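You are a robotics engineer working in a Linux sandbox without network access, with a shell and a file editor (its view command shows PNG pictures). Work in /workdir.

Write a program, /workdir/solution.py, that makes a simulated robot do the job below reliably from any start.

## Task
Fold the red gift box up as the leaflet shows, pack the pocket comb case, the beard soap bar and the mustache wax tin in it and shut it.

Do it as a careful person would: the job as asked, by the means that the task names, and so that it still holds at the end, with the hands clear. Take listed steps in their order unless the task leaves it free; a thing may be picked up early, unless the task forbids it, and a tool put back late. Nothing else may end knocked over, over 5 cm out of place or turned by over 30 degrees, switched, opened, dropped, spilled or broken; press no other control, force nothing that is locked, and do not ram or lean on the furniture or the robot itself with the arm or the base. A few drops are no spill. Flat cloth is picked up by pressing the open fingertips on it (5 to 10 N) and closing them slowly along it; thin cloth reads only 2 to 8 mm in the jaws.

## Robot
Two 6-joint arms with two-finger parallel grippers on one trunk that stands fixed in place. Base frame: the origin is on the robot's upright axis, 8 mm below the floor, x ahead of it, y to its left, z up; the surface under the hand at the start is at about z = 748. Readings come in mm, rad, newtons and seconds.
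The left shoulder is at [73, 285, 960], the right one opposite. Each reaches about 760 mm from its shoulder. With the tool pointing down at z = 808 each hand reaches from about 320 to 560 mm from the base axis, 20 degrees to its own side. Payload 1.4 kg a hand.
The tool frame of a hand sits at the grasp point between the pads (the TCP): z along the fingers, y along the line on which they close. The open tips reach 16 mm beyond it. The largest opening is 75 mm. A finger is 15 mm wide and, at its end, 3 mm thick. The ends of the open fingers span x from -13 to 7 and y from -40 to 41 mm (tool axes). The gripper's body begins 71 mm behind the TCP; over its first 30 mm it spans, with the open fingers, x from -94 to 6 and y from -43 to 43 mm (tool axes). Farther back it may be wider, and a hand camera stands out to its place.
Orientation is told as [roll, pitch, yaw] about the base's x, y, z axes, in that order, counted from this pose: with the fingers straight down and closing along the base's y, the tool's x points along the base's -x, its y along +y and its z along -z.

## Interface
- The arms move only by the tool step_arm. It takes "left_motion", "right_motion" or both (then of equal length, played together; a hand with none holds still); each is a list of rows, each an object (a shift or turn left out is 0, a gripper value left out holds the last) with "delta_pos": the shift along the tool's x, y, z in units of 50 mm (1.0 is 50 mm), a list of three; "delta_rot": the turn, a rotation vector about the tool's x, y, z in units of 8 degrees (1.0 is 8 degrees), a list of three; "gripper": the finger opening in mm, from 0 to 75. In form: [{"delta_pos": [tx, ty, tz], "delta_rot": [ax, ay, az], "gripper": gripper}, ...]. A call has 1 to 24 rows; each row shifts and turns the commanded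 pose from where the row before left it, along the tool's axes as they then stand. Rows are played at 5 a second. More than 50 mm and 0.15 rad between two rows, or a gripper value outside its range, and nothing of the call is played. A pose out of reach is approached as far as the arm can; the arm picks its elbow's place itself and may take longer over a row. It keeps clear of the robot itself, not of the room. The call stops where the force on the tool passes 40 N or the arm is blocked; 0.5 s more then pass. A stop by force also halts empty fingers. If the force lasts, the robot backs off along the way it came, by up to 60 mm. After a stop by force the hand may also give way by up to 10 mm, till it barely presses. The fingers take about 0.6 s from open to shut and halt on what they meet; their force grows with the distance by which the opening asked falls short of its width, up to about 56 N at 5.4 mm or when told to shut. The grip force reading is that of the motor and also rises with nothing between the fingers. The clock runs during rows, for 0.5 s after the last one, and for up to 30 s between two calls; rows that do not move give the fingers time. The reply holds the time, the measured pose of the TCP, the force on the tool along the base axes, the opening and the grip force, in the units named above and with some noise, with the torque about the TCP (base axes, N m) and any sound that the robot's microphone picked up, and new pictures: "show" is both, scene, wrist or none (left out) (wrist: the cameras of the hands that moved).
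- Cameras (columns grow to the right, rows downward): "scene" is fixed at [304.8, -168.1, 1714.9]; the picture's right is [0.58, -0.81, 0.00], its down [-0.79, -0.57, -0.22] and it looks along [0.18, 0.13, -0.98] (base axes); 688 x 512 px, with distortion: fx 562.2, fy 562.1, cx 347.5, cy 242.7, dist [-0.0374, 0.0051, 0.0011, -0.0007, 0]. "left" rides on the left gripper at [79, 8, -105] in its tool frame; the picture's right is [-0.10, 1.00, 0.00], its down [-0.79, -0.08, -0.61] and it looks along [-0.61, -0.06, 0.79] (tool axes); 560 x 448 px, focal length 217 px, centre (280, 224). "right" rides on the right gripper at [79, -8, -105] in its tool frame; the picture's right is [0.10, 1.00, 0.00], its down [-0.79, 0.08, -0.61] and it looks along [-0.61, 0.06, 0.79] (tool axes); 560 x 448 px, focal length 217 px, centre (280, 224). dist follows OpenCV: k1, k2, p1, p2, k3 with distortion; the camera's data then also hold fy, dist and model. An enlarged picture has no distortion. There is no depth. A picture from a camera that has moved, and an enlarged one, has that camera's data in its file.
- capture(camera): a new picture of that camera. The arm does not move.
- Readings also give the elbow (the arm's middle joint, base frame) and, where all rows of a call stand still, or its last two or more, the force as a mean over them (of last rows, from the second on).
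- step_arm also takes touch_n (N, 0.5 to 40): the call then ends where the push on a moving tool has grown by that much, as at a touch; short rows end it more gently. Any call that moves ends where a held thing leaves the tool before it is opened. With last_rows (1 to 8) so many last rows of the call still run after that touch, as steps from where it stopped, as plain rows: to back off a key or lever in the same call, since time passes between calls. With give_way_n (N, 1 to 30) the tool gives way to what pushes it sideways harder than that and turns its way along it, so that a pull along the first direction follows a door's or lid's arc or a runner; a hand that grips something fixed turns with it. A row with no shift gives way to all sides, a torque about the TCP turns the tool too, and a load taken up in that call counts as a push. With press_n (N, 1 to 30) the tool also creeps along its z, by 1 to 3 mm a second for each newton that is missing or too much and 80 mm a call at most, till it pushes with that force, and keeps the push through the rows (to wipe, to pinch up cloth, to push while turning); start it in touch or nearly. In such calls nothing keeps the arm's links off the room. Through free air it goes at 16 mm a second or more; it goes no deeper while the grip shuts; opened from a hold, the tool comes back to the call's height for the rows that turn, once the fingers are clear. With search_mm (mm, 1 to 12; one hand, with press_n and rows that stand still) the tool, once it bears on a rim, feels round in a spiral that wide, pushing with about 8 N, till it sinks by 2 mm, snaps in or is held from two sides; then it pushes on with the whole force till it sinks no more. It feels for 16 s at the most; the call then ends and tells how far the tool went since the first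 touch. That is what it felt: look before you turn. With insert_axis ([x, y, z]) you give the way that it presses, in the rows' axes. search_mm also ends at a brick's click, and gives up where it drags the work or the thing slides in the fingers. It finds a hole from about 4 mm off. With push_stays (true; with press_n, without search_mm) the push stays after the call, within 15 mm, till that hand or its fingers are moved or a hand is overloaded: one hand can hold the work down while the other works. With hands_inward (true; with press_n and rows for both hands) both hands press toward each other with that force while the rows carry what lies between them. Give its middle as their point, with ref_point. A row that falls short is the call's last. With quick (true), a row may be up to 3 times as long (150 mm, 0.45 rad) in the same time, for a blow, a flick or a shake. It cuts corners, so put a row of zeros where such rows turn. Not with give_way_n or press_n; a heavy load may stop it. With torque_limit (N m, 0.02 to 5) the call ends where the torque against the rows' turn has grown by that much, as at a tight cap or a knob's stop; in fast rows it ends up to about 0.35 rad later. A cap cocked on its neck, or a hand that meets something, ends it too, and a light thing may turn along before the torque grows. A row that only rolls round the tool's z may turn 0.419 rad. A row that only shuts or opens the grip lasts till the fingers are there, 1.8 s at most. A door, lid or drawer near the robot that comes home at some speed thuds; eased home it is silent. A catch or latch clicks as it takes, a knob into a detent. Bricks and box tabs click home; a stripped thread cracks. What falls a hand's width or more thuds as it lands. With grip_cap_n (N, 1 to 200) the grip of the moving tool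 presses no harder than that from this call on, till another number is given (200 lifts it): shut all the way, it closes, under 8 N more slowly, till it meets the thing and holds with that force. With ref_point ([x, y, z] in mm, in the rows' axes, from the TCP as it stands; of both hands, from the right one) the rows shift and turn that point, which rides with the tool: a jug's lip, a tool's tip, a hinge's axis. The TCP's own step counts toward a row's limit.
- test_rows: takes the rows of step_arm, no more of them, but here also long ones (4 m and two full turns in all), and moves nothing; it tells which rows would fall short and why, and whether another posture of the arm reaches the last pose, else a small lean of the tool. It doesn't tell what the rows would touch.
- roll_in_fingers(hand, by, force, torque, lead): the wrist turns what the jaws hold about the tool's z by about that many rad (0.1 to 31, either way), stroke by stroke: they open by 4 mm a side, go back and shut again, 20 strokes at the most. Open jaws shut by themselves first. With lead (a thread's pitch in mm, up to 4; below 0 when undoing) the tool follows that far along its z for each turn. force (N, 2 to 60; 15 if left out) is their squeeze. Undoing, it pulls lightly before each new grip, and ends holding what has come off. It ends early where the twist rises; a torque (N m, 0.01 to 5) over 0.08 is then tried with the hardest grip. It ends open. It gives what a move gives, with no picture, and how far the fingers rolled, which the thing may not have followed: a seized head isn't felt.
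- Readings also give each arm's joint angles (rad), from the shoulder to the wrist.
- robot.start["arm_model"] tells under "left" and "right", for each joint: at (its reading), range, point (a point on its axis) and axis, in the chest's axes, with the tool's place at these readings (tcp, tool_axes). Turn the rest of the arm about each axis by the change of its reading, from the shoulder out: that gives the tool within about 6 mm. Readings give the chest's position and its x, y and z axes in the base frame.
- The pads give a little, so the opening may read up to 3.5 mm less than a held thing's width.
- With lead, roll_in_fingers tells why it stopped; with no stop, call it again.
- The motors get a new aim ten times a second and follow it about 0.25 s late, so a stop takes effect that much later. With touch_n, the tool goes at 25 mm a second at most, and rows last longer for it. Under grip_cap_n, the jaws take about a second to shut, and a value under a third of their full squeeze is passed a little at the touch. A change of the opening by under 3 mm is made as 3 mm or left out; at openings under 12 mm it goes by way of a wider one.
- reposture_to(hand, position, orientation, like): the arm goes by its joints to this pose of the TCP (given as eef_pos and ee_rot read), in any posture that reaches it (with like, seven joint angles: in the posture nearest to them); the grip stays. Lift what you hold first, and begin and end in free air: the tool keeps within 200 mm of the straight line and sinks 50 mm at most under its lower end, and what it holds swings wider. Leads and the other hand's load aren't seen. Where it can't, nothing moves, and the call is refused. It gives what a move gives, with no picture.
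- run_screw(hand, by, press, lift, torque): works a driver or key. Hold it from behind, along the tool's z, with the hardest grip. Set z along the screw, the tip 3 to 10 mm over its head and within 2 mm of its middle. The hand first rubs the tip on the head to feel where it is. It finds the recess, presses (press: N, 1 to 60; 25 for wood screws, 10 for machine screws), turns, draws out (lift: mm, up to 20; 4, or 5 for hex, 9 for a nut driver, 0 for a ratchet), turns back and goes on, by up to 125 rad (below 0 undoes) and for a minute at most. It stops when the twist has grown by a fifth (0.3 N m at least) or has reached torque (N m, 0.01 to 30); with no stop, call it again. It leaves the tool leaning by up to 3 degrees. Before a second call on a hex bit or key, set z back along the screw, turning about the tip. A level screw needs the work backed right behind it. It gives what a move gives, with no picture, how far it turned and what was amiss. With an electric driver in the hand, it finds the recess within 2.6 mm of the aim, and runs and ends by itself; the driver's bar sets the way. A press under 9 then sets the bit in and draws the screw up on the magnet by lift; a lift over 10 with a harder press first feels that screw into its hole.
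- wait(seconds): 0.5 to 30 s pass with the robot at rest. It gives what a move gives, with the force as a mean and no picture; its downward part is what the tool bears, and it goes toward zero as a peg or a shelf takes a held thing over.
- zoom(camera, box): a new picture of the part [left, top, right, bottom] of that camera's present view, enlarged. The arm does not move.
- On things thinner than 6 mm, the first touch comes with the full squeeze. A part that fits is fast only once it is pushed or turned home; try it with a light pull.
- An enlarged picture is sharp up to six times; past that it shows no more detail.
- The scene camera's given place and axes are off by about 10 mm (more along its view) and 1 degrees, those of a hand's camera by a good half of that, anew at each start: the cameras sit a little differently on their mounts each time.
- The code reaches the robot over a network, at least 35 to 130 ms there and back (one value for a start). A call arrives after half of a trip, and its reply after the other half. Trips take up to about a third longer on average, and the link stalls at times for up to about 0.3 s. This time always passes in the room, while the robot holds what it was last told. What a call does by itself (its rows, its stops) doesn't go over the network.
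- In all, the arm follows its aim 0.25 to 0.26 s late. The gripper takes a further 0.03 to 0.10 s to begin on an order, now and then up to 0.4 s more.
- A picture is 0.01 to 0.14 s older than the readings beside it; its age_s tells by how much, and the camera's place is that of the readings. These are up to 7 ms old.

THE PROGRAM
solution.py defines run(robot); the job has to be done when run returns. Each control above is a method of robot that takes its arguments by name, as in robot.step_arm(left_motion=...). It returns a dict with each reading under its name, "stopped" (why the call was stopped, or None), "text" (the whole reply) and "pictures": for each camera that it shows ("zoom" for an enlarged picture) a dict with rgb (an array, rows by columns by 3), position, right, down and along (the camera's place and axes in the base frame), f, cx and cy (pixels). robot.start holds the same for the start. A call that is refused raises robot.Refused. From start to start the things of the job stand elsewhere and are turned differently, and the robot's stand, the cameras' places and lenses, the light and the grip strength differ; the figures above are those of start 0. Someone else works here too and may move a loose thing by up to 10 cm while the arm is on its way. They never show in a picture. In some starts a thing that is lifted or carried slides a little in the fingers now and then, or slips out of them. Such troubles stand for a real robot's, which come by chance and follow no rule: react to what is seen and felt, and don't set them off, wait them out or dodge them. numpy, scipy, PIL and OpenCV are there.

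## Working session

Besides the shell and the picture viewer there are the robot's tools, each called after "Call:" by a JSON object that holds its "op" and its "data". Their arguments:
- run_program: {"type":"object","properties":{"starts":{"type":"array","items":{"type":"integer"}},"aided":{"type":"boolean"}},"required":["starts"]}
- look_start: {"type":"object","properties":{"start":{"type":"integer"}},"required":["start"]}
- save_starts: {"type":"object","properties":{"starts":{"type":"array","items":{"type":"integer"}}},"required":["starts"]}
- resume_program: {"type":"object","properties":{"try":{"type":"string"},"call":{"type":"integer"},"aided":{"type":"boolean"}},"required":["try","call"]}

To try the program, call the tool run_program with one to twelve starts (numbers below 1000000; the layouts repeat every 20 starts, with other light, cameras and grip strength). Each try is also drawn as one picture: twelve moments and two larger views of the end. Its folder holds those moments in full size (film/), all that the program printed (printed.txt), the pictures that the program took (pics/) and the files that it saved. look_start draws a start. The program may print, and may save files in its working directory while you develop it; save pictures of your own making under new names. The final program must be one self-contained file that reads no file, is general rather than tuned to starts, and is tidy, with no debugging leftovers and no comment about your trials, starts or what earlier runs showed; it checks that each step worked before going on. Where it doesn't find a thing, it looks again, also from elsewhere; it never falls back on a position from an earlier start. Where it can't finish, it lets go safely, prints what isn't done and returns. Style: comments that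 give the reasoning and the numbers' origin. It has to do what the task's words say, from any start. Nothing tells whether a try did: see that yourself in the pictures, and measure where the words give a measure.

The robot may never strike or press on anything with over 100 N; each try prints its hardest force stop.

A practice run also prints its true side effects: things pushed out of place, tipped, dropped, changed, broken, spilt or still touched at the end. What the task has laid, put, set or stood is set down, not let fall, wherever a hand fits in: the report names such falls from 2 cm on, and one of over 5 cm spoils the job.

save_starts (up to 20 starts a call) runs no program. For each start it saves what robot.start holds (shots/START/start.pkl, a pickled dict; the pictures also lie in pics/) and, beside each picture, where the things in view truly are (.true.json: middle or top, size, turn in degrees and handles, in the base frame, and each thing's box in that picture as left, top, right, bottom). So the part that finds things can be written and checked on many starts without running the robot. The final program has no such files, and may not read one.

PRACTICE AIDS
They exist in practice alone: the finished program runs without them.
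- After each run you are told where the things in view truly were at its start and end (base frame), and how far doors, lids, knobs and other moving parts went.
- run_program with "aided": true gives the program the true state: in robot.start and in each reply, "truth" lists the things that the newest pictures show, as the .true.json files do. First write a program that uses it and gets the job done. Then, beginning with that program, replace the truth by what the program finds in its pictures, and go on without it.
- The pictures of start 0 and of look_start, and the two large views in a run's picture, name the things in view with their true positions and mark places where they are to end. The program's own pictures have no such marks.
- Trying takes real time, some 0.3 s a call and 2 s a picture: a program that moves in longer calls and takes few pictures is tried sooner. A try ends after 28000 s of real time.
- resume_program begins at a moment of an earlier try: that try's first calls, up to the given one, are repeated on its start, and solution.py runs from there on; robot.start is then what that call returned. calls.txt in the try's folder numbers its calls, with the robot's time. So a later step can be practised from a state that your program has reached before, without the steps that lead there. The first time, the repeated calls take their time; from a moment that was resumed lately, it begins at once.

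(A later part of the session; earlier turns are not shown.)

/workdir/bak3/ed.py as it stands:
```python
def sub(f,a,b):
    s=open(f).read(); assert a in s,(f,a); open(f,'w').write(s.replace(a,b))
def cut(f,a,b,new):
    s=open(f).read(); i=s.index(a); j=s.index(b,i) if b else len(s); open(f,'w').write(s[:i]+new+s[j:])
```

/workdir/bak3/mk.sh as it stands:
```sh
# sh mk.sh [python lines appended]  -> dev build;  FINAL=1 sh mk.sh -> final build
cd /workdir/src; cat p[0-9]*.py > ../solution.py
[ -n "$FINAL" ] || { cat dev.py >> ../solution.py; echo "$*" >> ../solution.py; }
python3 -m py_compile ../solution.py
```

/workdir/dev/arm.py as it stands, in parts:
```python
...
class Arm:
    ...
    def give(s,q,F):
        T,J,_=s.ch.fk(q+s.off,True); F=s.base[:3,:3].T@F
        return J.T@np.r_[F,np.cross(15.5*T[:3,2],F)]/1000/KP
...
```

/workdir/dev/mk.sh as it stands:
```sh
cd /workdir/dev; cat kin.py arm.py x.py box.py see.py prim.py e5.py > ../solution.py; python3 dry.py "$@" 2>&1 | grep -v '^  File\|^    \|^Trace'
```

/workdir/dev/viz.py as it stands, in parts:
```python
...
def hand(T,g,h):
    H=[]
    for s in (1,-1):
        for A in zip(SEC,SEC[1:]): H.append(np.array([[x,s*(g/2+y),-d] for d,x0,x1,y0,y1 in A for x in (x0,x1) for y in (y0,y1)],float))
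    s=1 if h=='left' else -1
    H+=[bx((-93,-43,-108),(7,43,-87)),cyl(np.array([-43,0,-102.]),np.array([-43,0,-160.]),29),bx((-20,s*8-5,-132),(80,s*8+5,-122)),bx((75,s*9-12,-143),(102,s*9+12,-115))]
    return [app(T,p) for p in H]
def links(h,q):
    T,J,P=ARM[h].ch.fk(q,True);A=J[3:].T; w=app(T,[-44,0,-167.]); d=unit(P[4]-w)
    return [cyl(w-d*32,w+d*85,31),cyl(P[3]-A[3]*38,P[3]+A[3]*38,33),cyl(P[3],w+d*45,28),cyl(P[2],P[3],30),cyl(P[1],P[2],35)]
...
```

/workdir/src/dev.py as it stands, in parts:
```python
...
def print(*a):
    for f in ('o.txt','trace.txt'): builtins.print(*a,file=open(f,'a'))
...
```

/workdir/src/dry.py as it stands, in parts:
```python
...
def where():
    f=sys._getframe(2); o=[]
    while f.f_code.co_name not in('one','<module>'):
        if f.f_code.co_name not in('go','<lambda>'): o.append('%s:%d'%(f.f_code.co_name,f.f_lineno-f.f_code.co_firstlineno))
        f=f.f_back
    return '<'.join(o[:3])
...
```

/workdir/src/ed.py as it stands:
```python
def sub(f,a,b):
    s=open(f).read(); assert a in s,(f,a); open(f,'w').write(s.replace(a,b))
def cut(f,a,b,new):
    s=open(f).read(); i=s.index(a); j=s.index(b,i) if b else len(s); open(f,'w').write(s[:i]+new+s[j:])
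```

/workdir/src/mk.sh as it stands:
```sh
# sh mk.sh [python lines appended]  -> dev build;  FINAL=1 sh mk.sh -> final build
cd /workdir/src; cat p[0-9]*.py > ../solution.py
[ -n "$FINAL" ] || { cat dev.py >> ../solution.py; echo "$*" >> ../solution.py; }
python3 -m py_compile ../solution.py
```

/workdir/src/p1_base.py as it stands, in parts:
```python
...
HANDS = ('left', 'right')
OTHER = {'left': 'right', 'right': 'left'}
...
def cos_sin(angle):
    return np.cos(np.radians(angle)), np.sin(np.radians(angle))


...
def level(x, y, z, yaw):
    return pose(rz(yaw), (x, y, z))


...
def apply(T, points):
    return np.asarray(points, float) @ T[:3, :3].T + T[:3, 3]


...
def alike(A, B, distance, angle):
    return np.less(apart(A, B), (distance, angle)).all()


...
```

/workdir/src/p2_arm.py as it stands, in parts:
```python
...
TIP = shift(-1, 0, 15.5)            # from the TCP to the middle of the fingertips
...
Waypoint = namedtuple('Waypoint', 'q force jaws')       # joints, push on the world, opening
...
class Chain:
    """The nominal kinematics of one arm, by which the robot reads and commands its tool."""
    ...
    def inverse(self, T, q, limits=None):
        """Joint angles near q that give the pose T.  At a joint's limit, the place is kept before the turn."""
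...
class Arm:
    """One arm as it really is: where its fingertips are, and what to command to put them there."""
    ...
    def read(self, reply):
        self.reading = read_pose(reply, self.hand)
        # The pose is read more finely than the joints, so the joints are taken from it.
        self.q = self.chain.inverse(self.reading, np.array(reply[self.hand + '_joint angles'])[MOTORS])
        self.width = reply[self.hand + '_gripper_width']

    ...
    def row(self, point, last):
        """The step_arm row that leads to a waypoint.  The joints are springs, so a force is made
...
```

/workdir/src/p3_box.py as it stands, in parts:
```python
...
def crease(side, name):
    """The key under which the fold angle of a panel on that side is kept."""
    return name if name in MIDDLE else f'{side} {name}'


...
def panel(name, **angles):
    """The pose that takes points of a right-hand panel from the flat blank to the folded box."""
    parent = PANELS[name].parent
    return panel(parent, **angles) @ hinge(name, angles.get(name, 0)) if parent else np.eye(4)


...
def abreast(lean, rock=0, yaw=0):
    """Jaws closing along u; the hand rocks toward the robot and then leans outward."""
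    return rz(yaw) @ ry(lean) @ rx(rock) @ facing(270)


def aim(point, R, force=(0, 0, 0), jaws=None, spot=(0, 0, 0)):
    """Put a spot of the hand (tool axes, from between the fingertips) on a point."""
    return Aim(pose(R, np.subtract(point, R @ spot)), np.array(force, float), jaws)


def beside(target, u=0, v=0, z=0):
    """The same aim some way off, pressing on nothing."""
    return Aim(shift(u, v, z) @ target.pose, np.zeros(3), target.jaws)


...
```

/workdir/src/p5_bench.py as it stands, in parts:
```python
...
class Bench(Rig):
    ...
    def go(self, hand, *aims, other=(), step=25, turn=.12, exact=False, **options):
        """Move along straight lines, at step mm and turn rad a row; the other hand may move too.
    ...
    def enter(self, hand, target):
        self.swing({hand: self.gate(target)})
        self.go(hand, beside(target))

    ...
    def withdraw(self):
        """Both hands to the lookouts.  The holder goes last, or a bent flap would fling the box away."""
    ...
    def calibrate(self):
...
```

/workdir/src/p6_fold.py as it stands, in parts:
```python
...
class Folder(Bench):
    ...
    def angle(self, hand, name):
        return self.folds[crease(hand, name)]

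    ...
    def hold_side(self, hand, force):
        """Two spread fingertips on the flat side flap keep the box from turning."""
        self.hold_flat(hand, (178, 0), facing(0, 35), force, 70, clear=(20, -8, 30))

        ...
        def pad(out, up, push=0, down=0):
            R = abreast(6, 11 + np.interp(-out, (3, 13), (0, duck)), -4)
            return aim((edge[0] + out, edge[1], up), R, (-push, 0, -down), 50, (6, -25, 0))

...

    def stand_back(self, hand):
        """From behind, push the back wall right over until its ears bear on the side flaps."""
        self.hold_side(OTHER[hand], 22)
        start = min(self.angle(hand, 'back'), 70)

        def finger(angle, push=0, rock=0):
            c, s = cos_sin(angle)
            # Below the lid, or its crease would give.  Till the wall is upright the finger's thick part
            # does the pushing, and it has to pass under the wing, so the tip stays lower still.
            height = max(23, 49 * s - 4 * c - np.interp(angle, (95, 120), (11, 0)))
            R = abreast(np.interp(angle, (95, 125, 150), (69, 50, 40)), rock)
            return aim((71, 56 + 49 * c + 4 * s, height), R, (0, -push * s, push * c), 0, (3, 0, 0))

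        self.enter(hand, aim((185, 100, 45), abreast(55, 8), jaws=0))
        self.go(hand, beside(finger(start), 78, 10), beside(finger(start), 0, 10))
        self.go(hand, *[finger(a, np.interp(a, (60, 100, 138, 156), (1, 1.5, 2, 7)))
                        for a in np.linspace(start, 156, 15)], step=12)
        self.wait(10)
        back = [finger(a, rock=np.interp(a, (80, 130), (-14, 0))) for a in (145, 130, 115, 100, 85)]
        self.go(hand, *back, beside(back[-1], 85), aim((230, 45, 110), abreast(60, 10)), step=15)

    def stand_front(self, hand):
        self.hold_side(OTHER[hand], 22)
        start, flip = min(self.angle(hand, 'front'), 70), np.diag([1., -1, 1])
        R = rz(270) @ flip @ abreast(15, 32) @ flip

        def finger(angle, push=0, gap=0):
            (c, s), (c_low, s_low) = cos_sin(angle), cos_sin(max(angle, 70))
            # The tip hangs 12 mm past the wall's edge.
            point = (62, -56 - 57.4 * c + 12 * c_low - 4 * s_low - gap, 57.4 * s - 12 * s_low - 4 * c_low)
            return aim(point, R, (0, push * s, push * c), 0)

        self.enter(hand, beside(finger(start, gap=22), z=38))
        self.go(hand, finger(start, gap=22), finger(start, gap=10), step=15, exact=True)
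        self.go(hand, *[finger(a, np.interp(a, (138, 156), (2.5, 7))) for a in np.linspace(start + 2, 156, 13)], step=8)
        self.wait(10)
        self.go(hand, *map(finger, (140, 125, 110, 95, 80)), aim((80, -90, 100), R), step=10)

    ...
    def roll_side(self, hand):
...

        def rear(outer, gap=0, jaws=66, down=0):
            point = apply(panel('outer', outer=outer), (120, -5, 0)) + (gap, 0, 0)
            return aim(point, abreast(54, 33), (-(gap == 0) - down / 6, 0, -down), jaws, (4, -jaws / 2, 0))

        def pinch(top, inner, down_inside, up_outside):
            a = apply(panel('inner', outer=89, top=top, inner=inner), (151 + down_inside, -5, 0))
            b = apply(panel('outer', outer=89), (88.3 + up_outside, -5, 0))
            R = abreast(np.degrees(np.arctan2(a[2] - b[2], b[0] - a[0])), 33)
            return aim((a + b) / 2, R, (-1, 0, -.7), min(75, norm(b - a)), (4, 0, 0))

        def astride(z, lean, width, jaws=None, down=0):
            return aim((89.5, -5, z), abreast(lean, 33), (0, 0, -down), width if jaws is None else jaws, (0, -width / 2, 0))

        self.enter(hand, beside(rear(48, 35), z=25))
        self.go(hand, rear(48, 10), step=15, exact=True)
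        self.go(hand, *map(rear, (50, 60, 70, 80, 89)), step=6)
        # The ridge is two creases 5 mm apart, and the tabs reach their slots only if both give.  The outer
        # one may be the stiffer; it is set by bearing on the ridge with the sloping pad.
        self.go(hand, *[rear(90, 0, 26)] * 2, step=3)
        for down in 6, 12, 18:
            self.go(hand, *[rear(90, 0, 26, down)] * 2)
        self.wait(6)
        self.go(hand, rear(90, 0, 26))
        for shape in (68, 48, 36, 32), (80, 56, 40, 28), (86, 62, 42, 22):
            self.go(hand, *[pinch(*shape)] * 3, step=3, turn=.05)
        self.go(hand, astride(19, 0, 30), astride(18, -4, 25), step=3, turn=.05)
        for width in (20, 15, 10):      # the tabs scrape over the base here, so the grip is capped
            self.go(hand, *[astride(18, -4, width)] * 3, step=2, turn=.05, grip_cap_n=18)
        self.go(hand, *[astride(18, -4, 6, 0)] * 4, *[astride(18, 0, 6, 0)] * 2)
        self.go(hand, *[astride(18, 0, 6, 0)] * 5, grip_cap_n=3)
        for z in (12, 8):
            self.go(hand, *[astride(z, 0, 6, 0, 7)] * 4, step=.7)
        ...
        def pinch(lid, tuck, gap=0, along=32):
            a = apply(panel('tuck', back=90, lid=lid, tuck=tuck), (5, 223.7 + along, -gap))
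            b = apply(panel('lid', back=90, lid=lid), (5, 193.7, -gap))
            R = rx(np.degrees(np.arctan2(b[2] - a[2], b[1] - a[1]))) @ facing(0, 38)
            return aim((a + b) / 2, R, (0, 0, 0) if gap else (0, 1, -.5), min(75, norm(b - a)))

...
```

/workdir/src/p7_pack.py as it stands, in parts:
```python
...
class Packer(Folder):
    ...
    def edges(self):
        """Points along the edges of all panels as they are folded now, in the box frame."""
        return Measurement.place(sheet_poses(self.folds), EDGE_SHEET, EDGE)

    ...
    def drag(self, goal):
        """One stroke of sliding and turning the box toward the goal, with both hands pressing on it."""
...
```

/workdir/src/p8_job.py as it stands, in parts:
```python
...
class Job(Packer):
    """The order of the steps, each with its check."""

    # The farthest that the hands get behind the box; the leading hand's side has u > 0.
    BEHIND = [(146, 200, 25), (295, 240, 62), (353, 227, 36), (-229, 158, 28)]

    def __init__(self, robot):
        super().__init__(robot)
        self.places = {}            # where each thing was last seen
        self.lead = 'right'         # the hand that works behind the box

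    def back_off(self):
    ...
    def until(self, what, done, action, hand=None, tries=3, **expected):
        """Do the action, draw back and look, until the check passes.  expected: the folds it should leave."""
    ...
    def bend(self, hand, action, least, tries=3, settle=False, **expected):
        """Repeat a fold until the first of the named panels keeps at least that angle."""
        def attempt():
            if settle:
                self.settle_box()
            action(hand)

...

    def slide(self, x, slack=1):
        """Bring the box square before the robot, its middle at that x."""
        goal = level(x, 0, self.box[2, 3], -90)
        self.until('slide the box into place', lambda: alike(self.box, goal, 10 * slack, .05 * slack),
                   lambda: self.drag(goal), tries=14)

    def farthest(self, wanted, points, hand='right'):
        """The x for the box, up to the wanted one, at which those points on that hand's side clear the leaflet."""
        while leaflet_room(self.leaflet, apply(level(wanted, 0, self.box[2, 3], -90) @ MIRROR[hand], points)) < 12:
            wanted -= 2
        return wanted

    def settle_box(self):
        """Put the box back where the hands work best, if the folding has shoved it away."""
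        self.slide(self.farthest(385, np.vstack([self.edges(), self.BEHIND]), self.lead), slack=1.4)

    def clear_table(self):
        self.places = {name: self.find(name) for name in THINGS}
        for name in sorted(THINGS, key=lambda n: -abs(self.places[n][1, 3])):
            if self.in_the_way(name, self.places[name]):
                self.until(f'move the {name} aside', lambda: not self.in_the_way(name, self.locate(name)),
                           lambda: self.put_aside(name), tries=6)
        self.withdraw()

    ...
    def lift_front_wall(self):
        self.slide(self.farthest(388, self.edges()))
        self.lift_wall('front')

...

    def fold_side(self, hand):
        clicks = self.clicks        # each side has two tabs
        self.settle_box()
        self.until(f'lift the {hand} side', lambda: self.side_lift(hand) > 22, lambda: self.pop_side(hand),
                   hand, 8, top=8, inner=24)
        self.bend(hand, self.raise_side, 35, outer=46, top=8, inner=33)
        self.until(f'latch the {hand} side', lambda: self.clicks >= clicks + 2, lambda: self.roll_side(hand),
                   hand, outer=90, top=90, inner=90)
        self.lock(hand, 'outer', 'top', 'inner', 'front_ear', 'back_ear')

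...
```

```bash
cd /workdir/src; sed -n 14,23p ../dev/viz.py | cut -c1-330; cat > mg.py <<'E'
# margins of the COMMANDED poses to the trunk and the joint limits, for real calibrations.  python3 mg.py "[375,395]" action...
import dry; from dry import *
import pickle
cv2.setNumThreads(1)
def load(f):
    s=M.__new__(M); s.__dict__=pickle.load(open(f,'rb'))
    for h,d in list(s.arms.items()):
        a=Arm.__new__(Arm); a.__dict__=d; c=Chain.__new__(Chain); c.__dict__=d['chain']; a.chain=c; a.goal=Waypoint(*a.goal); s.arms[h]=a
    return s
class M(Job):
    def play(s,paths,**o):
        w=dry.where().split('<'); w=[x for x in w if x.split(':')[0] not in('swing','enter','leave','<listcomp>')][0]
        for h,p in paths.items():
            a=s.arms[h]
            for k,pt in enumerate(p):
                a.row(pt,True); a.q=pt.q; a.width=pt.jaws
                if k%3==2 or k==len(p)-1:
                    q=a.chain.inverse(a.command,a.q,a.chain.limits+[-1,1]); pp=viz.hand(a.command@TIP,a.width,h)+viz.links(h,q)
                    d=[np.hypot(np.maximum(P[:,0]-130,0),np.maximum(P[:,2]-830,0)).min()-42 for P in pp[:-2]]
                    m=np.degrees(np.minimum(q-a.chain.limits[:,0],a.chain.limits[:,1]-q))
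                    s.m=[min(s.m[0],(round(min(d)),w,'p%d'%np.argmin(d))),min(s.m[1],(round(m.min()),w,'j%d'%(m.argmin()+1)))]
    def settle(s,h): pass
    def wait(s,t): pass
UP=dict(back=86,front=88); EARS=dict(UP,back_ear=93,front_ear=93); SIDE=dict(EARS,outer=90,top=90,inner=90)
ACT=dict(pop_ear_b=({},'back'),raise_wall_b=(dict(back_ear=33),'back'),flatten_ear_b=(dict(back=35,back_ear=36),'back'),pop_ear_f=({},'front'),raise_wall_f=(dict(front_ear=33),'front'),flatten_ear_f=(dict(front=40,front_ear=36),'front'),
 stand_back=(dict(back=33),),stand_front=(dict(front=40),),fold_back_ear=(UP,),fold_front_ear=(UP,),pop_side=(EARS,),raise_side=(EARS,),roll_side=(EARS,),roll_side_2=(SIDE,),fold_wing=(SIDE,),fold_tuck=(SIDE,),lower_lid=(SIDE,),tuck_in=(dict(SIDE,lid=48,tuck=77),),press_lid=(SIDE,))
def one(f,x,n):
    s=load(f); s.box=level(x,0,s.box[2,3],-90); s.m=[(999,),(999,)]; s.folding=True; s.way_out={}
    for a in s.arms.values(): a.learn=lambda b:None
    s.withdraw(); s.m=[(999,),(999,)]
    for h in HANDS: s.folds.update({crease(h,k):v for k,v in ACT[n][0].items()})
    for h in HANDS if n.startswith(('fold_b','fold_f','fold_w')) or 'side' in n else ['right']:
        try: getattr(s,n[:-2] if n[-2]=='_' else n)(h,*ACT[n][1:]); s.withdraw()
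        except Trouble as t: s.m[1]=(-99,'unreach'); break
    return s.m
if __name__=='__main__':
    import multiprocessing as mp
    F=sorted(glob.glob('/workdir/runs/%s/calibrate.pkl'%os.environ.get('R','111_start*')))
    with mp.Pool(2) as p:
      for n in sys.argv[2:] or ACT:
        for x in eval(sys.argv[1]):
            r=p.starmap(one,[(f,x,n) for f in F]); print(n,x,'body',*min(a for a,b in r),sorted(a[0] for a,b in r)[1:6:2],'joint',*min(b for a,b in r),sorted(b[0] for a,b in r)[1:6:2],flush=True)
E
export OMP_NUM_THREADS=1; R=111_start34 python3 mg.py "[375,383]" roll_side
cat > e.py <<'E'
from ed import *
f='p6_fold.py'
cut(f,"        def rear(outer","        def pinch(top, inner, down_inside",'''        def upper(outer, gap=0):        # the upper fingertip on the inner wall
            point = apply(panel('inner', outer=outer, top=8, inner=33), (175, -25, -1)) + (gap, 0, 0)
            return aim(point, abreast(54, 16), (-.6 * (gap == 0), 0, 0), 40, (4, 20, 0))

        def lower(z, jaws, down=0):     # the lower fingertip on the upright outer wall
            return aim((89.5, -25, z), abreast(54, 16), (-1 - down / 6, 0, -down), jaws, (4, -jaws / 2, 0))

''')
cut(f,"        self.enter(hand, beside(rear(48, 35)","        for shape in (68, 48",'''        self.enter(hand, beside(upper(46, 28), z=15))
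        self.go(hand, upper(46, 12), step=15, exact=True)
        self.go(hand, *map(upper, (46, 60, 70, 80, 88)), step=6)
        self.go(hand, lower(50, 40), lower(33, 40), *[lower(33, 26)] * 2, step=4)
        # The ridge is two creases 5 mm apart, and the tabs reach their slots only if both give.  The outer
        # one may be the stiffer; it is set by bearing on the ridge with the sloping upper pad.
        for down in 6, 12, 18:
            self.go(hand, *[lower(33, 26, down)] * 2)
        self.wait(6)
        self.go(hand, lower(33, 26), lower(33, 34))
''')
E
python3 e.py; time python3 mg.py "[372,400]" roll_side roll_side_2 pop_side raise_side
```

```text
def hand(T,g,h):
    H=[]
    for s in (1,-1):
        for A in zip(SEC,SEC[1:]): H.append(np.array([[x,s*(g/2+y),-d] for d,x0,x1,y0,y1 in A for x in (x0,x1) for y in (y0,y1)],float))
    s=1 if h=='left' else -1
    H+=[bx((-93,-43,-108),(7,43,-87)),cyl(np.array([-43,0,-102.]),np.array([-43,0,-160.]),29),bx((-20,s*8-5,-132),(80,s*8+5,-122)),bx((75,s*9-12,-143),(102,s*9+12,-115))]
    return [app(T,p) for p in H]
def links(h,q):
    T,J,P=ARM[h].ch.fk(q,True);A=J[3:].T; w=app(T,[-44,0,-167.]); d=unit(P[4]-w)
    return [cyl(w-d*32,w+d*85,31),cyl(P[3]-A[3]*38,P[3]+A[3]*38,33),cyl(P[3],w+d*45,28),cyl(P[2],P[3],30),cyl(P[1],P[2],35)]
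roll_side 375 body -31 roll_side:25 p11 [] joint 12 bear_down:1 j4 []
roll_side 383 body -23 roll_side:25 p11 [] joint 14 bear_down:1 j4 []
roll_side 372 body -5 roll_side:28 p11 [0, 3, 6] joint 11 bear_down:1 j4 [12, 13, 13]
roll_side 400 body 22 roll_side:28 p11 [27, 29, 33] joint 13 withdraw:6 j5 [13, 13, 14]
roll_side_2 372 body -5 roll_side:28 p11 [0, 3, 6] joint 11 bear_down:1 j4 [11, 12, 13]
roll_side_2 400 body 22 roll_side:28 p11 [27, 29, 33] joint 13 hold_wall:4 j5 [13, 13, 14]
pop_side 372 body 24 stroke:6 p11 [25, 27, 28] joint 18 withdraw:9 j6 [18, 20, 21]
pop_side 400 body 50 stroke:6 p11 [52, 53, 55] joint 18 withdraw:9 j6 [18, 20, 21]
raise_side 372 body 26 raise_side:17 p11 [27, 28, 30] joint 18 withdraw:9 j6 [18, 20, 21]
raise_side 400 body 53 raise_side:17 p11 [55, 56, 58] joint 18 withdraw:9 j6 [18, 20, 21]
real	0m42.642s
user	1m10.624s
sys	0m0.086s
```

```bash
cd /workdir/src; export OMP_NUM_THREADS=1; python3 mg.py "[315,345]" pop_ear_b raise_wall_b flatten_ear_b; time python3 mg.py "[371,399,412]" pop_ear_f raise_wall_f flatten_ear_f stand_back stand_front fold_back_ear fold_front_ear fold_wing fold_tuck lower_lid tuck_in press_lid | sed 's/\([a-z_]*\) \([0-9]*\) /\1 \2 /;s/fold_//g'
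```

```text
pop_ear_b 315 body 28 bear_down:4 p6 [31, 32, 35] joint 18 withdraw:9 j6 [18, 20, 21]
pop_ear_b 345 body 57 bear_down:4 p6 [60, 61, 63] joint 18 withdraw:9 j6 [18, 20, 21]
raise_wall_b 315 body 10 raise_wall:16 p11 [12, 14, 15] joint 11 raise_wall:12 j4 [15, 16, 18]
raise_wall_b 345 body 39 raise_wall:16 p11 [41, 43, 44] joint 6 raise_wall:12 j4 [10, 12, 13]
flatten_ear_b 315 body 49 bear_down:4 p6 [51, 53, 55] joint 18 withdraw:9 j6 [18, 20, 21]
flatten_ear_b 345 body 78 bear_down:4 p6 [80, 83, 85] joint 18 withdraw:9 j6 [18, 20, 21]
pop_ear_f 371 body -11 stroke:3 p11 [-10, -8, -7] joint 18 withdraw:9 j6 [18, 20, 21]
pop_ear_f 399 body 16 stroke:3 p11 [18, 19, 21] joint 18 withdraw:9 j6 [18, 20, 21]
pop_ear_f 412 body 29 stroke:3 p11 [30, 32, 34] joint 18 withdraw:9 j6 [18, 20, 21]
raise_wall_f 371 body 7 raise_wall:12 p11 [8, 10, 16] joint 2 withdraw:6 j4 [4, 6, 7]
raise_wall_f 399 body 35 raise_wall:12 p11 [36, 38, 44] joint 1 withdraw:6 j4 [1, 1, 3]
raise_wall_f 412 body 48 raise_wall:13 p11 [49, 51, 57] joint -99 unreach [1, 1, 1]
flatten_ear_f 371 body 78 flatten_ear:12 p8 [79, 82, 83] joint 18 withdraw:9 j6 [18, 20, 21]
flatten_ear_f 399 body 106 withdraw:9 p11 [107, 111, 112] joint 18 withdraw:9 j6 [18, 20, 21]
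flatten_ear_f 412 body 106 withdraw:9 p11 [107, 115, 121] joint 18 withdraw:9 j6 [18, 20, 21]
stand_back 371 body 85 bear_down:4 p6 [87, 89, 89] joint 1 stand_back:19 j4 [1, 1, 3]
stand_back 399 body 104 withdraw:9 p11 [105, 112, 116] joint 1 stand_back:19 j4 [1, 1, 1]
stand_back 412 body 106 withdraw:9 p11 [107, 121, 122] joint -99 unreach [-99, 1, 1]
stand_front 371 body 7 stand_front:12 p8 [9, 10, 13] joint 13 stand_front:11 j3 [14, 16, 16]
stand_front 399 body 35 stand_front:12 p8 [37, 38, 40] joint 18 stand_front:11 j3 [18, 18, 20]
stand_front 412 body 48 stand_front:12 p8 [49, 50, 53] joint 18 withdraw:9 j6 [18, 20, 21]
back_ear 371 body 42 back_ear:19 p11 [48, 50, 54] joint 13 back_ear:15 j4 [14, 16, 18]
back_ear 399 body 71 back_ear:15 p11 [73, 75, 78] joint 18 withdraw:9 j6 [18, 20, 20]
back_ear 412 body 79 withdraw:9 p11 [79, 81, 84] joint 18 withdraw:9 j6 [18, 20, 21]
front_ear 371 body 38 front_ear:22 p8 [41, 42, 43] joint 5 front_ear:22 j3 [6, 7, 9]
front_ear 399 body 66 front_ear:22 p8 [70, 70, 71] joint 12 front_ear:22 j3 [13, 14, 15]
front_ear 412 body 79 front_ear:22 p8 [82, 83, 84] joint 15 front_ear:22 j3 [16, 17, 18]
wing 371 body 109 withdraw:9 p11 [110, 115, 121] joint 4 withdraw:6 j4 [7, 9, 9]
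wing 399 body 107 withdraw:9 p11 [108, 115, 121] joint 1 wing:15 j4 [4, 5, 6]
wing 412 body 107 withdraw:9 p11 [108, 115, 121] joint 1 wing:15 j4 [1, 2, 4]
tuck 371 body -1 bear_down:4 p11 [3, 4, 11] joint 2 tuck:16 j4 [4, 7, 8]
tuck 399 body 26 bear_down:4 p11 [30, 32, 38] joint 2 tuck:16 j4 [2, 2, 2]
tuck 412 body 39 bear_down:4 p11 [43, 44, 51] joint -99 unreach [-99, -99, -99]
lower_lid 371 body -14 bear_down:4 p11 [-9, -8, -2] joint 1 lower_lid:4 j4 [1, 2, 3]
lower_lid 399 body 13 bear_down:4 p11 [17, 19, 25] joint 1 lower_lid:4 j4 [1, 1, 2]
lower_lid 412 body 25 bear_down:4 p11 [29, 31, 37] joint 1 lower_lid:4 j4 [1, 1, 1]
tuck_in 371 body 65 tuck_in:21 p7 [67, 69, 70] joint 10 tuck_in:15 j4 [13, 14, 16]
tuck_in 399 body 90 tuck_in:21 p12 [91, 92, 93] joint 5 tuck_in:15 j4 [8, 10, 12]
tuck_in 412 body 100 tuck_in:21 p12 [102, 104, 107] joint -99 unreach [-99, 8, 9]
press_lid 371 body 103 press_lid:3 p8 [104, 105, 108] joint 18 withdraw:9 j6 [18, 20, 21]
press_lid 399 body 107 withdraw:9 p11 [108, 115, 122] joint 18 withdraw:9 j6 [18, 20, 21]
press_lid 412 body 107 withdraw:9 p11 [108, 115, 122] joint 18 withdraw:9 j6 [18, 20, 21]
real	1m16.282s
user	2m7.032s
sys	0m0.183s
```

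```bash
cd /workdir/src; cat > e.py <<'E'
from ed import *
f='p8_job.py'
cut(f,"    def slide(self","    def farthest(",'''    def slide(self, x=STATION, slack=8):
        """Bring the box square before the robot, its middle at that x."""
        goal = level(x, 0, self.box[2, 3], -90)
        self.until('slide the box into place', lambda: alike(self.box, goal, 15, .06) and abs(self.box[0, 3] - x) < slack,
                   lambda: self.drag(goal), tries=14)

''')
cut(f,"    def settle_box(self","    def clear_table(",'''    def settle_box(self):
        """Put the box where the hands can work behind it, if the folding has shoved it away."""
        self.slide(self.farthest(385, np.vstack([self.edges(), self.BEHIND]), self.lead), slack=13)

''')
sub(f,"self.farthest(388, self.edges())","self.farthest(self.STATION, self.edges())")
sub(f,"    # The farthest that the hands get","""    STATION = 391       # x of the box: nearer, the hand cameras meet the trunk; farther, the wrists meet their limits
    # The farthest that the hands get""")
s=open(f).read(); i=s.index('def fold_side('); open(f,'w').write(s[:i]+s[i:].replace('self.settle_box()','self.slide()'))
E
python3 e.py; sh mk.sh "RESUME=('111_start34','fold_ears'); UNTIL='fold_right_side'"
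```

```text
(no output)
```

Call:
{"op": "resume_program", "data": {"try": "111_start34", "call": 465, "aided": true}}

```text
start 34: the program ran to its end; ended at 1218 s after 229 calls; force stops 0; side effects: none; picture: runs/114_start34/film.png
truly, at the start (base frame, mm): red gift box middle [298.0, -159.0, 745.0], turned -97.0 degrees; pocket comb case middle [478.0, -444.0, 752.0], turned 73.0 degrees; red gift box inside top [302.0, -160.0, 746.0], turned -97.0 degrees; beard soap bar middle [292.0, -422.0, 753.0], turned 68.0 degrees; mustache wax tin middle [326.0, 195.0, 753.0], turned -111.0 degrees; red gift box left outer wall middle [311.0, -42.0, 745.0], turned to -0.0 degrees (shut 90.0, open 0.0); red gift box left front ear middle [228.0, -40.0, 745.0], turned to -0.0 degrees (shut 90.0, open 0.0); red gift box left wall top middle [315.0, -11.0, 745.0], turned to 0.0 degrees (shut 90.0, open 0.0); red gift box left inner wall middle [318.0, 19.0, 745.0], turned to 0.0 degrees (shut 90.0, open 0.0); red gift box left back ear middle [393.0, -59.0, 745.0], turned to 0.0 degrees (shut 90.0, open 0.0); red gift box front wall middle [214.0, -149.0, 745.0], turned to 0.0 degrees (shut 90.0, open 0.0); red gift box right inner wall middle [278.0, -338.0, 745.0], turned to 0.0 degrees (shut 90.0, open 0.0); red gift box right wall top middle [281.0, -307.0, 745.0], turned to 0.0 degrees (shut 90.0, open 0.0); red gift box back wall middle [383.0, -169.0, 745.0], turned to -0.0 degrees (shut 90.0, open 0.0); red gift box right outer wall middle [285.0, -276.0, 745.0], turned to -0.0 degrees (shut 90.0, open 0.0); red gift box right back ear middle [368.0, -278.0, 745.0], turned to 0.0 degrees (shut 90.0, open 0.0)
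truly, at the end (base frame, mm): red gift box middle [391.0, 17.0, 745.0], turned -90.0 degrees; pocket comb case middle [478.0, -444.0, 752.0], turned 73.0 degrees; red gift box inside top [395.0, 17.0, 746.0], turned -90.0 degrees; beard soap bar middle [377.0, -395.0, 753.0], turned 68.0 degrees; mustache wax tin middle [415.0, 362.0, 753.0], turned -80.0 degrees; red gift box left wall top middle [391.0, 141.0, 793.0], turned to 45.4 degrees (shut 90.0, open 0.0); red gift box right inner wall middle [392.0, -163.0, 745.0], turned to 0.1 degrees (shut 90.0, open 0.0); red gift box left inner wall middle [391.0, 113.0, 800.0], turned to 72.1 degrees (shut 90.0, open 0.0); red gift box left lid wing middle [455.0, 119.0, 859.0], turned to 0.0 degrees (shut 90.0, open 0.0); red gift box left outer wall middle [391.0, 123.0, 768.0], turned to 51.9 degrees (shut 90.0, open 0.0); red gift box right wall top middle [392.0, -132.0, 745.0], turned to -0.1 degrees (shut 90.0, open 0.0); red gift box right lid wing middle [455.0, -85.0, 859.0], turned to 0.6 degrees (shut 90.0, open 0.0); red gift box left front ear middle [359.0, 102.0, 773.0], turned to 91.2 degrees (shut 90.0, open 0.0); red gift box right front ear middle [359.0, -68.0, 773.0], turned to 91.8 degrees (shut 90.0, open 0.0); red gift box right outer wall middle [392.0, -100.0, 745.0], turned to -0.0 degrees (shut 90.0, open 0.0); red gift box left back ear middle [425.0, 102.0, 774.0], turned to 92.9 degrees (shut 90.0, open 0.0)
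truly, parts that move: red gift box left outer wall turns from 90 (shut) to 0 (open) degrees: -0 at the start, -0 to 90.8 on the way, 51.9 at the end; red gift box left front ear turns from 90 (shut) to 0 (open) degrees: -0 at the start, -0 to 103.8 on the way, 91.2 at the end; red gift box left wall top turns from 90 (shut) to 0 (open) degrees: 0 at the start, -0.6 to 100.2 on the way, 45.4 at the end; red gift box left inner wall turns from 90 (shut) to 0 (open) degrees: 0 at the start, -0.4 to 124.6 on the way, 72.1 at the end; red gift box left back ear turns from 90 (shut) to 0 (open) degrees: 0 at the start, 0 to 105.9 on the way, 92.9 at the end; red gift box front wall turns from 90 (shut) to 0 (open) degrees: 0 at the start, 0 to 87.8 on the way, 87.4 at the end; red gift box right inner wall turns from 90 (shut) to 0 (open) degrees: 0 at the start, 0 to 5.7 on the way, 0.1 at the end; red gift box right wall top turns from 90 (shut) to 0 (open) degrees: 0 at the start, -0.3 to 5.9 on the way, -0.1 at the end
```

```bash
cd /workdir/runs; r=114_start34; cat $r/o.txt | cut -c1-200; grep "stroke:6\|roll_side" $r/trace.txt | grep -v "held thing"| cut -c1-150 | sed 's/roll_side//;s/  */ /g' | head -n 64
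```

```text
492 drag
537 pop_side l Li=17 Lt=20
555 raise_side l Li=36(16) Lo=50 Lt=0(21)
601 roll_side l b=84 Li=79(73) Lo=54 Lt=26(34)
645 roll_side l Li=65(74) Lo=49 Lt=42(33)
693 roll_side l mv[-11   1   0] Lbe=84(93) Lfe=88 Li=60(72) Lo=53 Lt=57(45)
FAILED 693 Failure('could not latch the left side') ['fold_left_side:1945', 'fold_side:1940', 'until:1853']
real 479 s
510 stroke:6 L[150.7 -10.4 41.2] g50 F[ 0 1 -2] Lo=0.7 Lt=-0.6
519 stroke:6 L[168.7 -5.9 41.6] g50 F[3 2 2] Li=21 Lo=-0.0 Lt=16
528 stroke:6 L[140.4 -5.6 59.3] g50 F[2 0 0] Li=30 Lo=8 Lt=34
566 :21 L[175.1 -20.9 69.2] g40 F[1 0 1] 
568 :22 L[158.5 -21.9 54. ] g40 F[0 1 0] 
569 :23 L[ 88.6 -22.3 69.8] g40 F[0 0 2] Lo=86 Lt=23 l=-0.6
570 :24 L[ 79.1 -20.6 53.3] g26 F[3 0 4] Lbe=95 Lfe=104 Li=30 Lo=91 Lt=52
571 :28 L[ 80.2 -20.9 48.2] g26 F[0 1 6] Lfe=94 Li=34 Lt=65
572 :28 L[ 81.8 -21.8 43.4] g27 F[-2 2 8] Lbe=92 Li=65 Lt=59
573 :28 L[ 82.4 -24.1 40.3] g27 F[-1 2 12] Lbe=89 Li=67 Lo=88 Lt=60
574 :29 b=80 Li=63 Lt=65 Ro=-0.8
575 :30 L[ 81.8 -22.3 49.3] g34 F[1 0 0] Li=48 Lo=86 Lt=50 Ro=-0.0
576 :32 L[70. -6.2 42. ] g40 F[ 2 -1 1] Lbe=94 Li=58 Lo=90 Lt=59
577 :32 L[71.7 -2.3 34.5] g32 F[ 1 -1 2] Li=76 Lt=62
578 :32 L[73.8 -0.6 28.8] g28 F[ 3 -1 2] Lbe=89 Lfe=92 Li=88 Lo=89 Lt=60
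579 :33 L[76.1 -0.7 21.6] g24 F[ 1 -2 0] b=81 Lbe=92 Li=98 Lo=90
580 :35 L[78.4 -1.3 20.8] g18 F[-1 2 1] Li=104 Lt=62
581 :35 L[81.1 -1.8 20.7] g15 F[-1 1 0] Li=109
582 :35 L[84.1 -1.8 21. ] g9 F[-1 0 0] Lbe=90 Lfe=90 Li=115
583 :36 L[84.3 -1.6 21.2] g6 F[-2 2 0] Li=122 Lt=57 Ri=1.4 Ro=-3.0 Rt=0.9
584 :37 L[84.3 -1.7 20.9] g6 F[-2 0 2] 
585 :39 L[83.5 -3.6 15.2] g6 F[-1 0 6] 
586 :39 L[83.3 -3.7 9.7] g6 F[-1 0 6] 
587 :41 L[65.1 -4.1 15. ] g56 F[1 0 0] Lbe=88 Li=80 Lo=83 Lt=38 Ri=0.3 Ro=0.2 Rt=-0.3
588 :42 L[55.2 -8. 94.2] g70 F[ 1 0 -2] box[ 2.8 -0.3 0.3] Li=72 Lo=66 Lt=36 l=0.0 Ri=4.0 Ro=5.8 Rt=4.2
601 l b=84 Li=79(73) Lo=54 Lt=26(34)
608 :21 L[175. -22.4 70.2] g40 F[0 0 1] Lbe=93
613 :22 L[158.6 -23.4 53.7] g40 F[ 0 1 -2] 
614 :23 L[ 89.1 -22.8 68.6] g40 F[ 1 -1 0] Lo=77 Lt=36
615 :24 L[ 80.9 -23.1 47.2] g26 F[ 1 -1 2] Lfe=95 Li=80 Lo=90 Lt=40
616 :28 L[ 83.9 -25.3 42.1] g26 F[-1 0 5] Lbe=89 Lfe=90 Li=86 Lo=85 Lt=46 Ri=1.6 Ro=-5.1 Rt=2.2
617 :28 L[ 83.9 -26.1 40.1] g27 F[0 2 9] 
618 :28 L[ 84. -27.6 38.1] g27 F[-2 2 13] b=85 Li=82 Lt=50 Ri=2.1 Ro=-5.6
619 :29 Li=78 Lt=54 Ri=2.8 Ro=-7
620 :30 L[ 82.4 -23. 47.2] g34 F[ 2 0 -2] Li=77 Lt=38 Ri=2.0 Ro=-4.7
621 :32 L[72.3 -7.7 39.6] g40 F[1 0 0] Li=83 Lo=88 Lt=40 Ri=1.3 Ro=-3.9 Rt=1.6
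622 :32 L[72.1 -3.7 32.4] g33 F[ 1 0 -1] Li=94 Lo=90 Lt=45 Ro=-2.9 Rt=1.2
623 :32 L[75. -2.9 26.7] g29 F[ 2 -2 0] Li=101 Lo=88 Lt=48 Ri=0.6 Ro=-2.2
624 :33 L[77.6 -2.7 19.5] g24 F[1 0 1] Lbe=91 Lfe=92 Li=109 Lo=90 Lt=52 Ro=-0.1 Rt=-0.2
625 :35 L[80.5 -3. 18.6] g18 F[0 0 0] Li=114 Lt=54
626 :35 L[82.3 -3. 18.1] g16 F[-1 1 0] Lfe=90 Li=116
627 :35 L[84.4 -3. 17.8] g10 F[0 0 0] Li=121 Lt=56
628 :36 L[85.4 -3. 18.9] g6 F[-2 1 0] Li=125 Ri=2.0 Ro=-4.8 Rt=1.8
629 :37 L[85.5 -3.1 18.6] g6 F[-1 1 -1] 
630 :39 L[84.5 -4.7 12.4] g6 F[0 1 5] 
631 :39 L[83.7 -5.2 8.1] g6 F[-1 0 6] Li=122
632 :41 L[64.7 -4. 14.7] g56 F[ 1 -1 1] Lbe=89 Li=80 Lo=85 Lt=36 Ri=1.5 Ro=-4.1
633 :42 L[53.9 -6.2 94.6] g70 F[ 0 -1 -1] box[ 2.5 -0.1 0.3] Li=74 Lo=67 Ri=5.7 Ro=2.0 Rt=5.9
645 l Li=65(74) Lo=49 Lt=42(33)
656 :21 L[175. -23.3 68.4] g40 F[0 1 0] Lbe=93
661 :22 L[157. -22.5 53.2] g40 F[0 1 0] 
662 :23 L[ 86.5 -15.2 80.4] g40 F[2 0 4] Li=70 Lo=77 Lt=44
663 :24 L[ 69.3 -15.1 69.8] g25 F[0 0 7] Lbe=89 Lfe=89 Li=68 Lo=88 Lt=76
664 :28 L[ 69.4 -15.5 68. ] g25 F[-1 0 12] Li=63 Lt=81 Ro=-0.5
665 :28 L[ 70. -16.8 65.8] g24 F[-1 1 16] Li=54 Lt=85 Ro=-2.1 Rt=0.7
666 :28 L[ 70.3 -19.8 62. ] g24 F[-3 0 21] Lt=100 Ri=2.8 Ro=-6 Rt=2.0
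667 :29 
668 :30 L[ 67.7 -14.6 71.8] g34 F[-2 0 5] Li=56 Lt=97
669 :32 L[54.7 -2.5 54.4] g40 F[ 1 -3 3] Li=67 Lt=87 Ri=0.7 Ro=-1.6 Rt=0.5
670 :32 L[55.3 3. 41.3] g34 F[ 0 -2 2] Li=81 Lt=77 Ri=1.3 Ro=-3.1 Rt=1.0
671 :32 L[55.4 4.6 37.2] g30 F[ 0 -1 3] Li=83 Lt=75
672 :33 L[59.6 5.7 28.4] g25 F[-2 -1 2] Li=89 Ri=2.3 Ro=-5.4 Rt=1.7
673 :35 L[60.8 3.3 26.9] g19 F[-2 1 2] 
674 :35 L[62.1 3.1 26.6] g16 F[-4 1 2] Ro=-5.0
```

```bash
cd /workdir/src; cat > e.py <<'E'
from ed import *
f='p6_fold.py'
cut(f,"    def stand_back(self","    def stand_front(",'''    def stand_back(self, hand, top=156, force=7):
        """From behind, push the back wall over until its ears bear on the card below."""
        self.hold_side(OTHER[hand], 22)
        start = min(self.angle(hand, 'back'), 70)

        def finger(angle, push=0, rock=0):
            c, s = cos_sin(angle)
            # Below the lid, or its crease would give.  Till the wall is upright the finger's thick part
            # does the pushing, and it has to pass under the wing, so the tip stays lower still.
            height = max(23, 49 * s - 4 * c - np.interp(angle, (95, 120), (11, 0)))
            R = abreast(np.interp(angle, (95, 125, 150), (69, 50, 40)), rock)
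            return aim((71, 56 + 49 * c + 4 * s, height), R, (0, -push * s, push * c), 0, (3, 0, 0))

        self.enter(hand, aim((185, 100, 45), abreast(55, 8), jaws=0))
        self.go(hand, beside(finger(start), 78, 10), beside(finger(start), 0, 10))
        self.go(hand, *[finger(a, np.interp(a, (60, top - 18, top), (1, 2, force)))
                        for a in np.linspace(start, top, 15)], step=12)
        self.wait(10)
        back = [finger(a, rock=np.interp(a, (80, 130), (-14, 0))) for a in np.linspace(top - 11, 83, 5)]
        self.go(hand, *back, beside(back[-1], 85), aim((230, 45, 110), abreast(60, 10)), step=15)

    def square_back(self, hand):
        """Folding its ears leaves the wall leaning back.  They then stand too high for the sides to close over them."""
        self.stand_back(hand, 94, 3)

''')
sub(f,"(-.6 * (gap == 0), 0, 0), 40, (4, 20, 0))","(-.6 * (gap == 0), 0, 0), 50, (4, 25, 0))")
sub(f,"lower(50, 40), lower(33, 40), *[lower","lower(40, 50), lower(33, 44), *[lower")
sub('p8_job.py',"front_ear=93)\n","front_ear=93)\n        self.bend(self.lead, self.square_back, 85, settle=True, back=89)\n")
E
python3 e.py; sh mk.sh "RESUME=('111_start34','fold_ears'); UNTIL='fold_right_side'
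def fl(s): s.fold_ears(); s.fold_side('left')
Dev.fold_left_side=fl"
```

```text
(no output)
```

Call:
{"op": "resume_program", "data": {"try": "111_start34", "call": 465, "aided": true}}

```text
start 34: the program ran to its end; ended at 1282 s after 255 calls; force stops 0; side effects: gift box is still touched; gift box front is still touched; gift box left side is still touched; gift box left inner is still touched; gift box left front ear is still touched; picture: runs/115_start34/film.png
truly, at the start (base frame, mm): red gift box middle [298.0, -159.0, 745.0], turned -97.0 degrees; pocket comb case middle [478.0, -444.0, 752.0], turned 73.0 degrees; red gift box inside top [302.0, -160.0, 746.0], turned -97.0 degrees; beard soap bar middle [292.0, -422.0, 753.0], turned 68.0 degrees; mustache wax tin middle [326.0, 195.0, 753.0], turned -111.0 degrees; red gift box left outer wall middle [311.0, -42.0, 745.0], turned to -0.0 degrees (shut 90.0, open 0.0); red gift box left front ear middle [228.0, -40.0, 745.0], turned to -0.0 degrees (shut 90.0, open 0.0); red gift box left wall top middle [315.0, -11.0, 745.0], turned to 0.0 degrees (shut 90.0, open 0.0); red gift box left inner wall middle [318.0, 19.0, 745.0], turned to 0.0 degrees (shut 90.0, open 0.0); red gift box left back ear middle [393.0, -59.0, 745.0], turned to 0.0 degrees (shut 90.0, open 0.0); red gift box front wall middle [214.0, -149.0, 745.0], turned to 0.0 degrees (shut 90.0, open 0.0); red gift box right inner wall middle [278.0, -338.0, 745.0], turned to 0.0 degrees (shut 90.0, open 0.0); red gift box right wall top middle [281.0, -307.0, 745.0], turned to 0.0 degrees (shut 90.0, open 0.0); red gift box back wall middle [383.0, -169.0, 745.0], turned to -0.0 degrees (shut 90.0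, open 0.0); red gift box right outer wall middle [285.0, -276.0, 745.0], turned to -0.0 degrees (shut 90.0, open 0.0); red gift box right back ear middle [368.0, -278.0, 745.0], turned to 0.0 degrees (shut 90.0, open 0.0)
truly, at the end (base frame, mm): red gift box middle [267.0, 211.0, 871.0], turned -136.0 degrees; pocket comb case middle [478.0, -444.0, 752.0], turned 73.0 degrees; red gift box inside top [267.0, 208.0, 873.0], turned -136.0 degrees; beard soap bar middle [377.0, -395.0, 753.0], turned 68.0 degrees; mustache wax tin middle [415.0, 362.0, 753.0], turned -80.0 degrees; red gift box left front ear middle [282.0, 286.0, 926.0], turned to 95.2 degrees (shut 90.0, open 0.0); red gift box left outer wall middle [312.0, 271.0, 954.0], turned to 41.5 degrees (shut 90.0, open 0.0); red gift box left inner wall middle [309.0, 273.0, 958.0], turned to 155.7 degrees (shut 90.0, open 0.0); red gift box left wall top middle [307.0, 286.0, 981.0], turned to 24.3 degrees (shut 90.0, open 0.0); red gift box left back ear middle [298.0, 231.0, 961.0], turned to 89.1 degrees (shut 90.0, open 0.0); red gift box front wall middle [231.0, 263.0, 859.0], turned to 87.6 degrees (shut 90.0, open 0.0); red gift box back wall middle [257.0, 165.0, 916.0], turned to 83.9 degrees (shut 90.0, open 0.0); red gift box left lid wing middle [247.0, 220.0, 1036.0], turned to -0.1 degrees (shut 90.0, open 0.0); red gift box lid middle [192.0, 167.0, 969.0], turned to -0.1 degrees (shut 90.0, open 0.0); red gift box right front ear middle [190.0, 197.0, 816.0], turned to 91.5 degrees (shut 90.0, open 0.0); red gift box right back ear middle [205.0, 141.0, 849.0], turned to 92.1 degrees (shut 90.0, open 0.0)
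truly, parts that move: red gift box left outer wall turns from 90 (shut) to 0 (open) degrees: -0 at the start, -1.5 to 90.5 on the way, 41.5 at the end; red gift box left front ear turns from 90 (shut) to 0 (open) degrees: -0 at the start, -0 to 96.9 on the way, 95.2 at the end; red gift box left wall top turns from 90 (shut) to 0 (open) degrees: 0 at the start, -0.6 to 57.6 on the way, 24.3 at the end; red gift box left inner wall turns from 90 (shut) to 0 (open) degrees: 0 at the start, -0.5 to 156 on the way, 155.7 at the end; red gift box left back ear turns from 90 (shut) to 0 (open) degrees: 0 at the start, 0 to 96 on the way, 89.1 at the end; red gift box front wall turns from 90 (shut) to 0 (open) degrees: 0 at the start, 0 to 87.9 on the way, 87.6 at the end; red gift box right inner wall turns from 90 (shut) to 0 (open) degrees: 0 at the start, 0 to 6 on the way, 1.2 at the end; red gift box right wall top turns from 90 (shut) to 0 (open) degrees: 0 at the start, -0.3 to 5.9 on the way, 1 at the end
```

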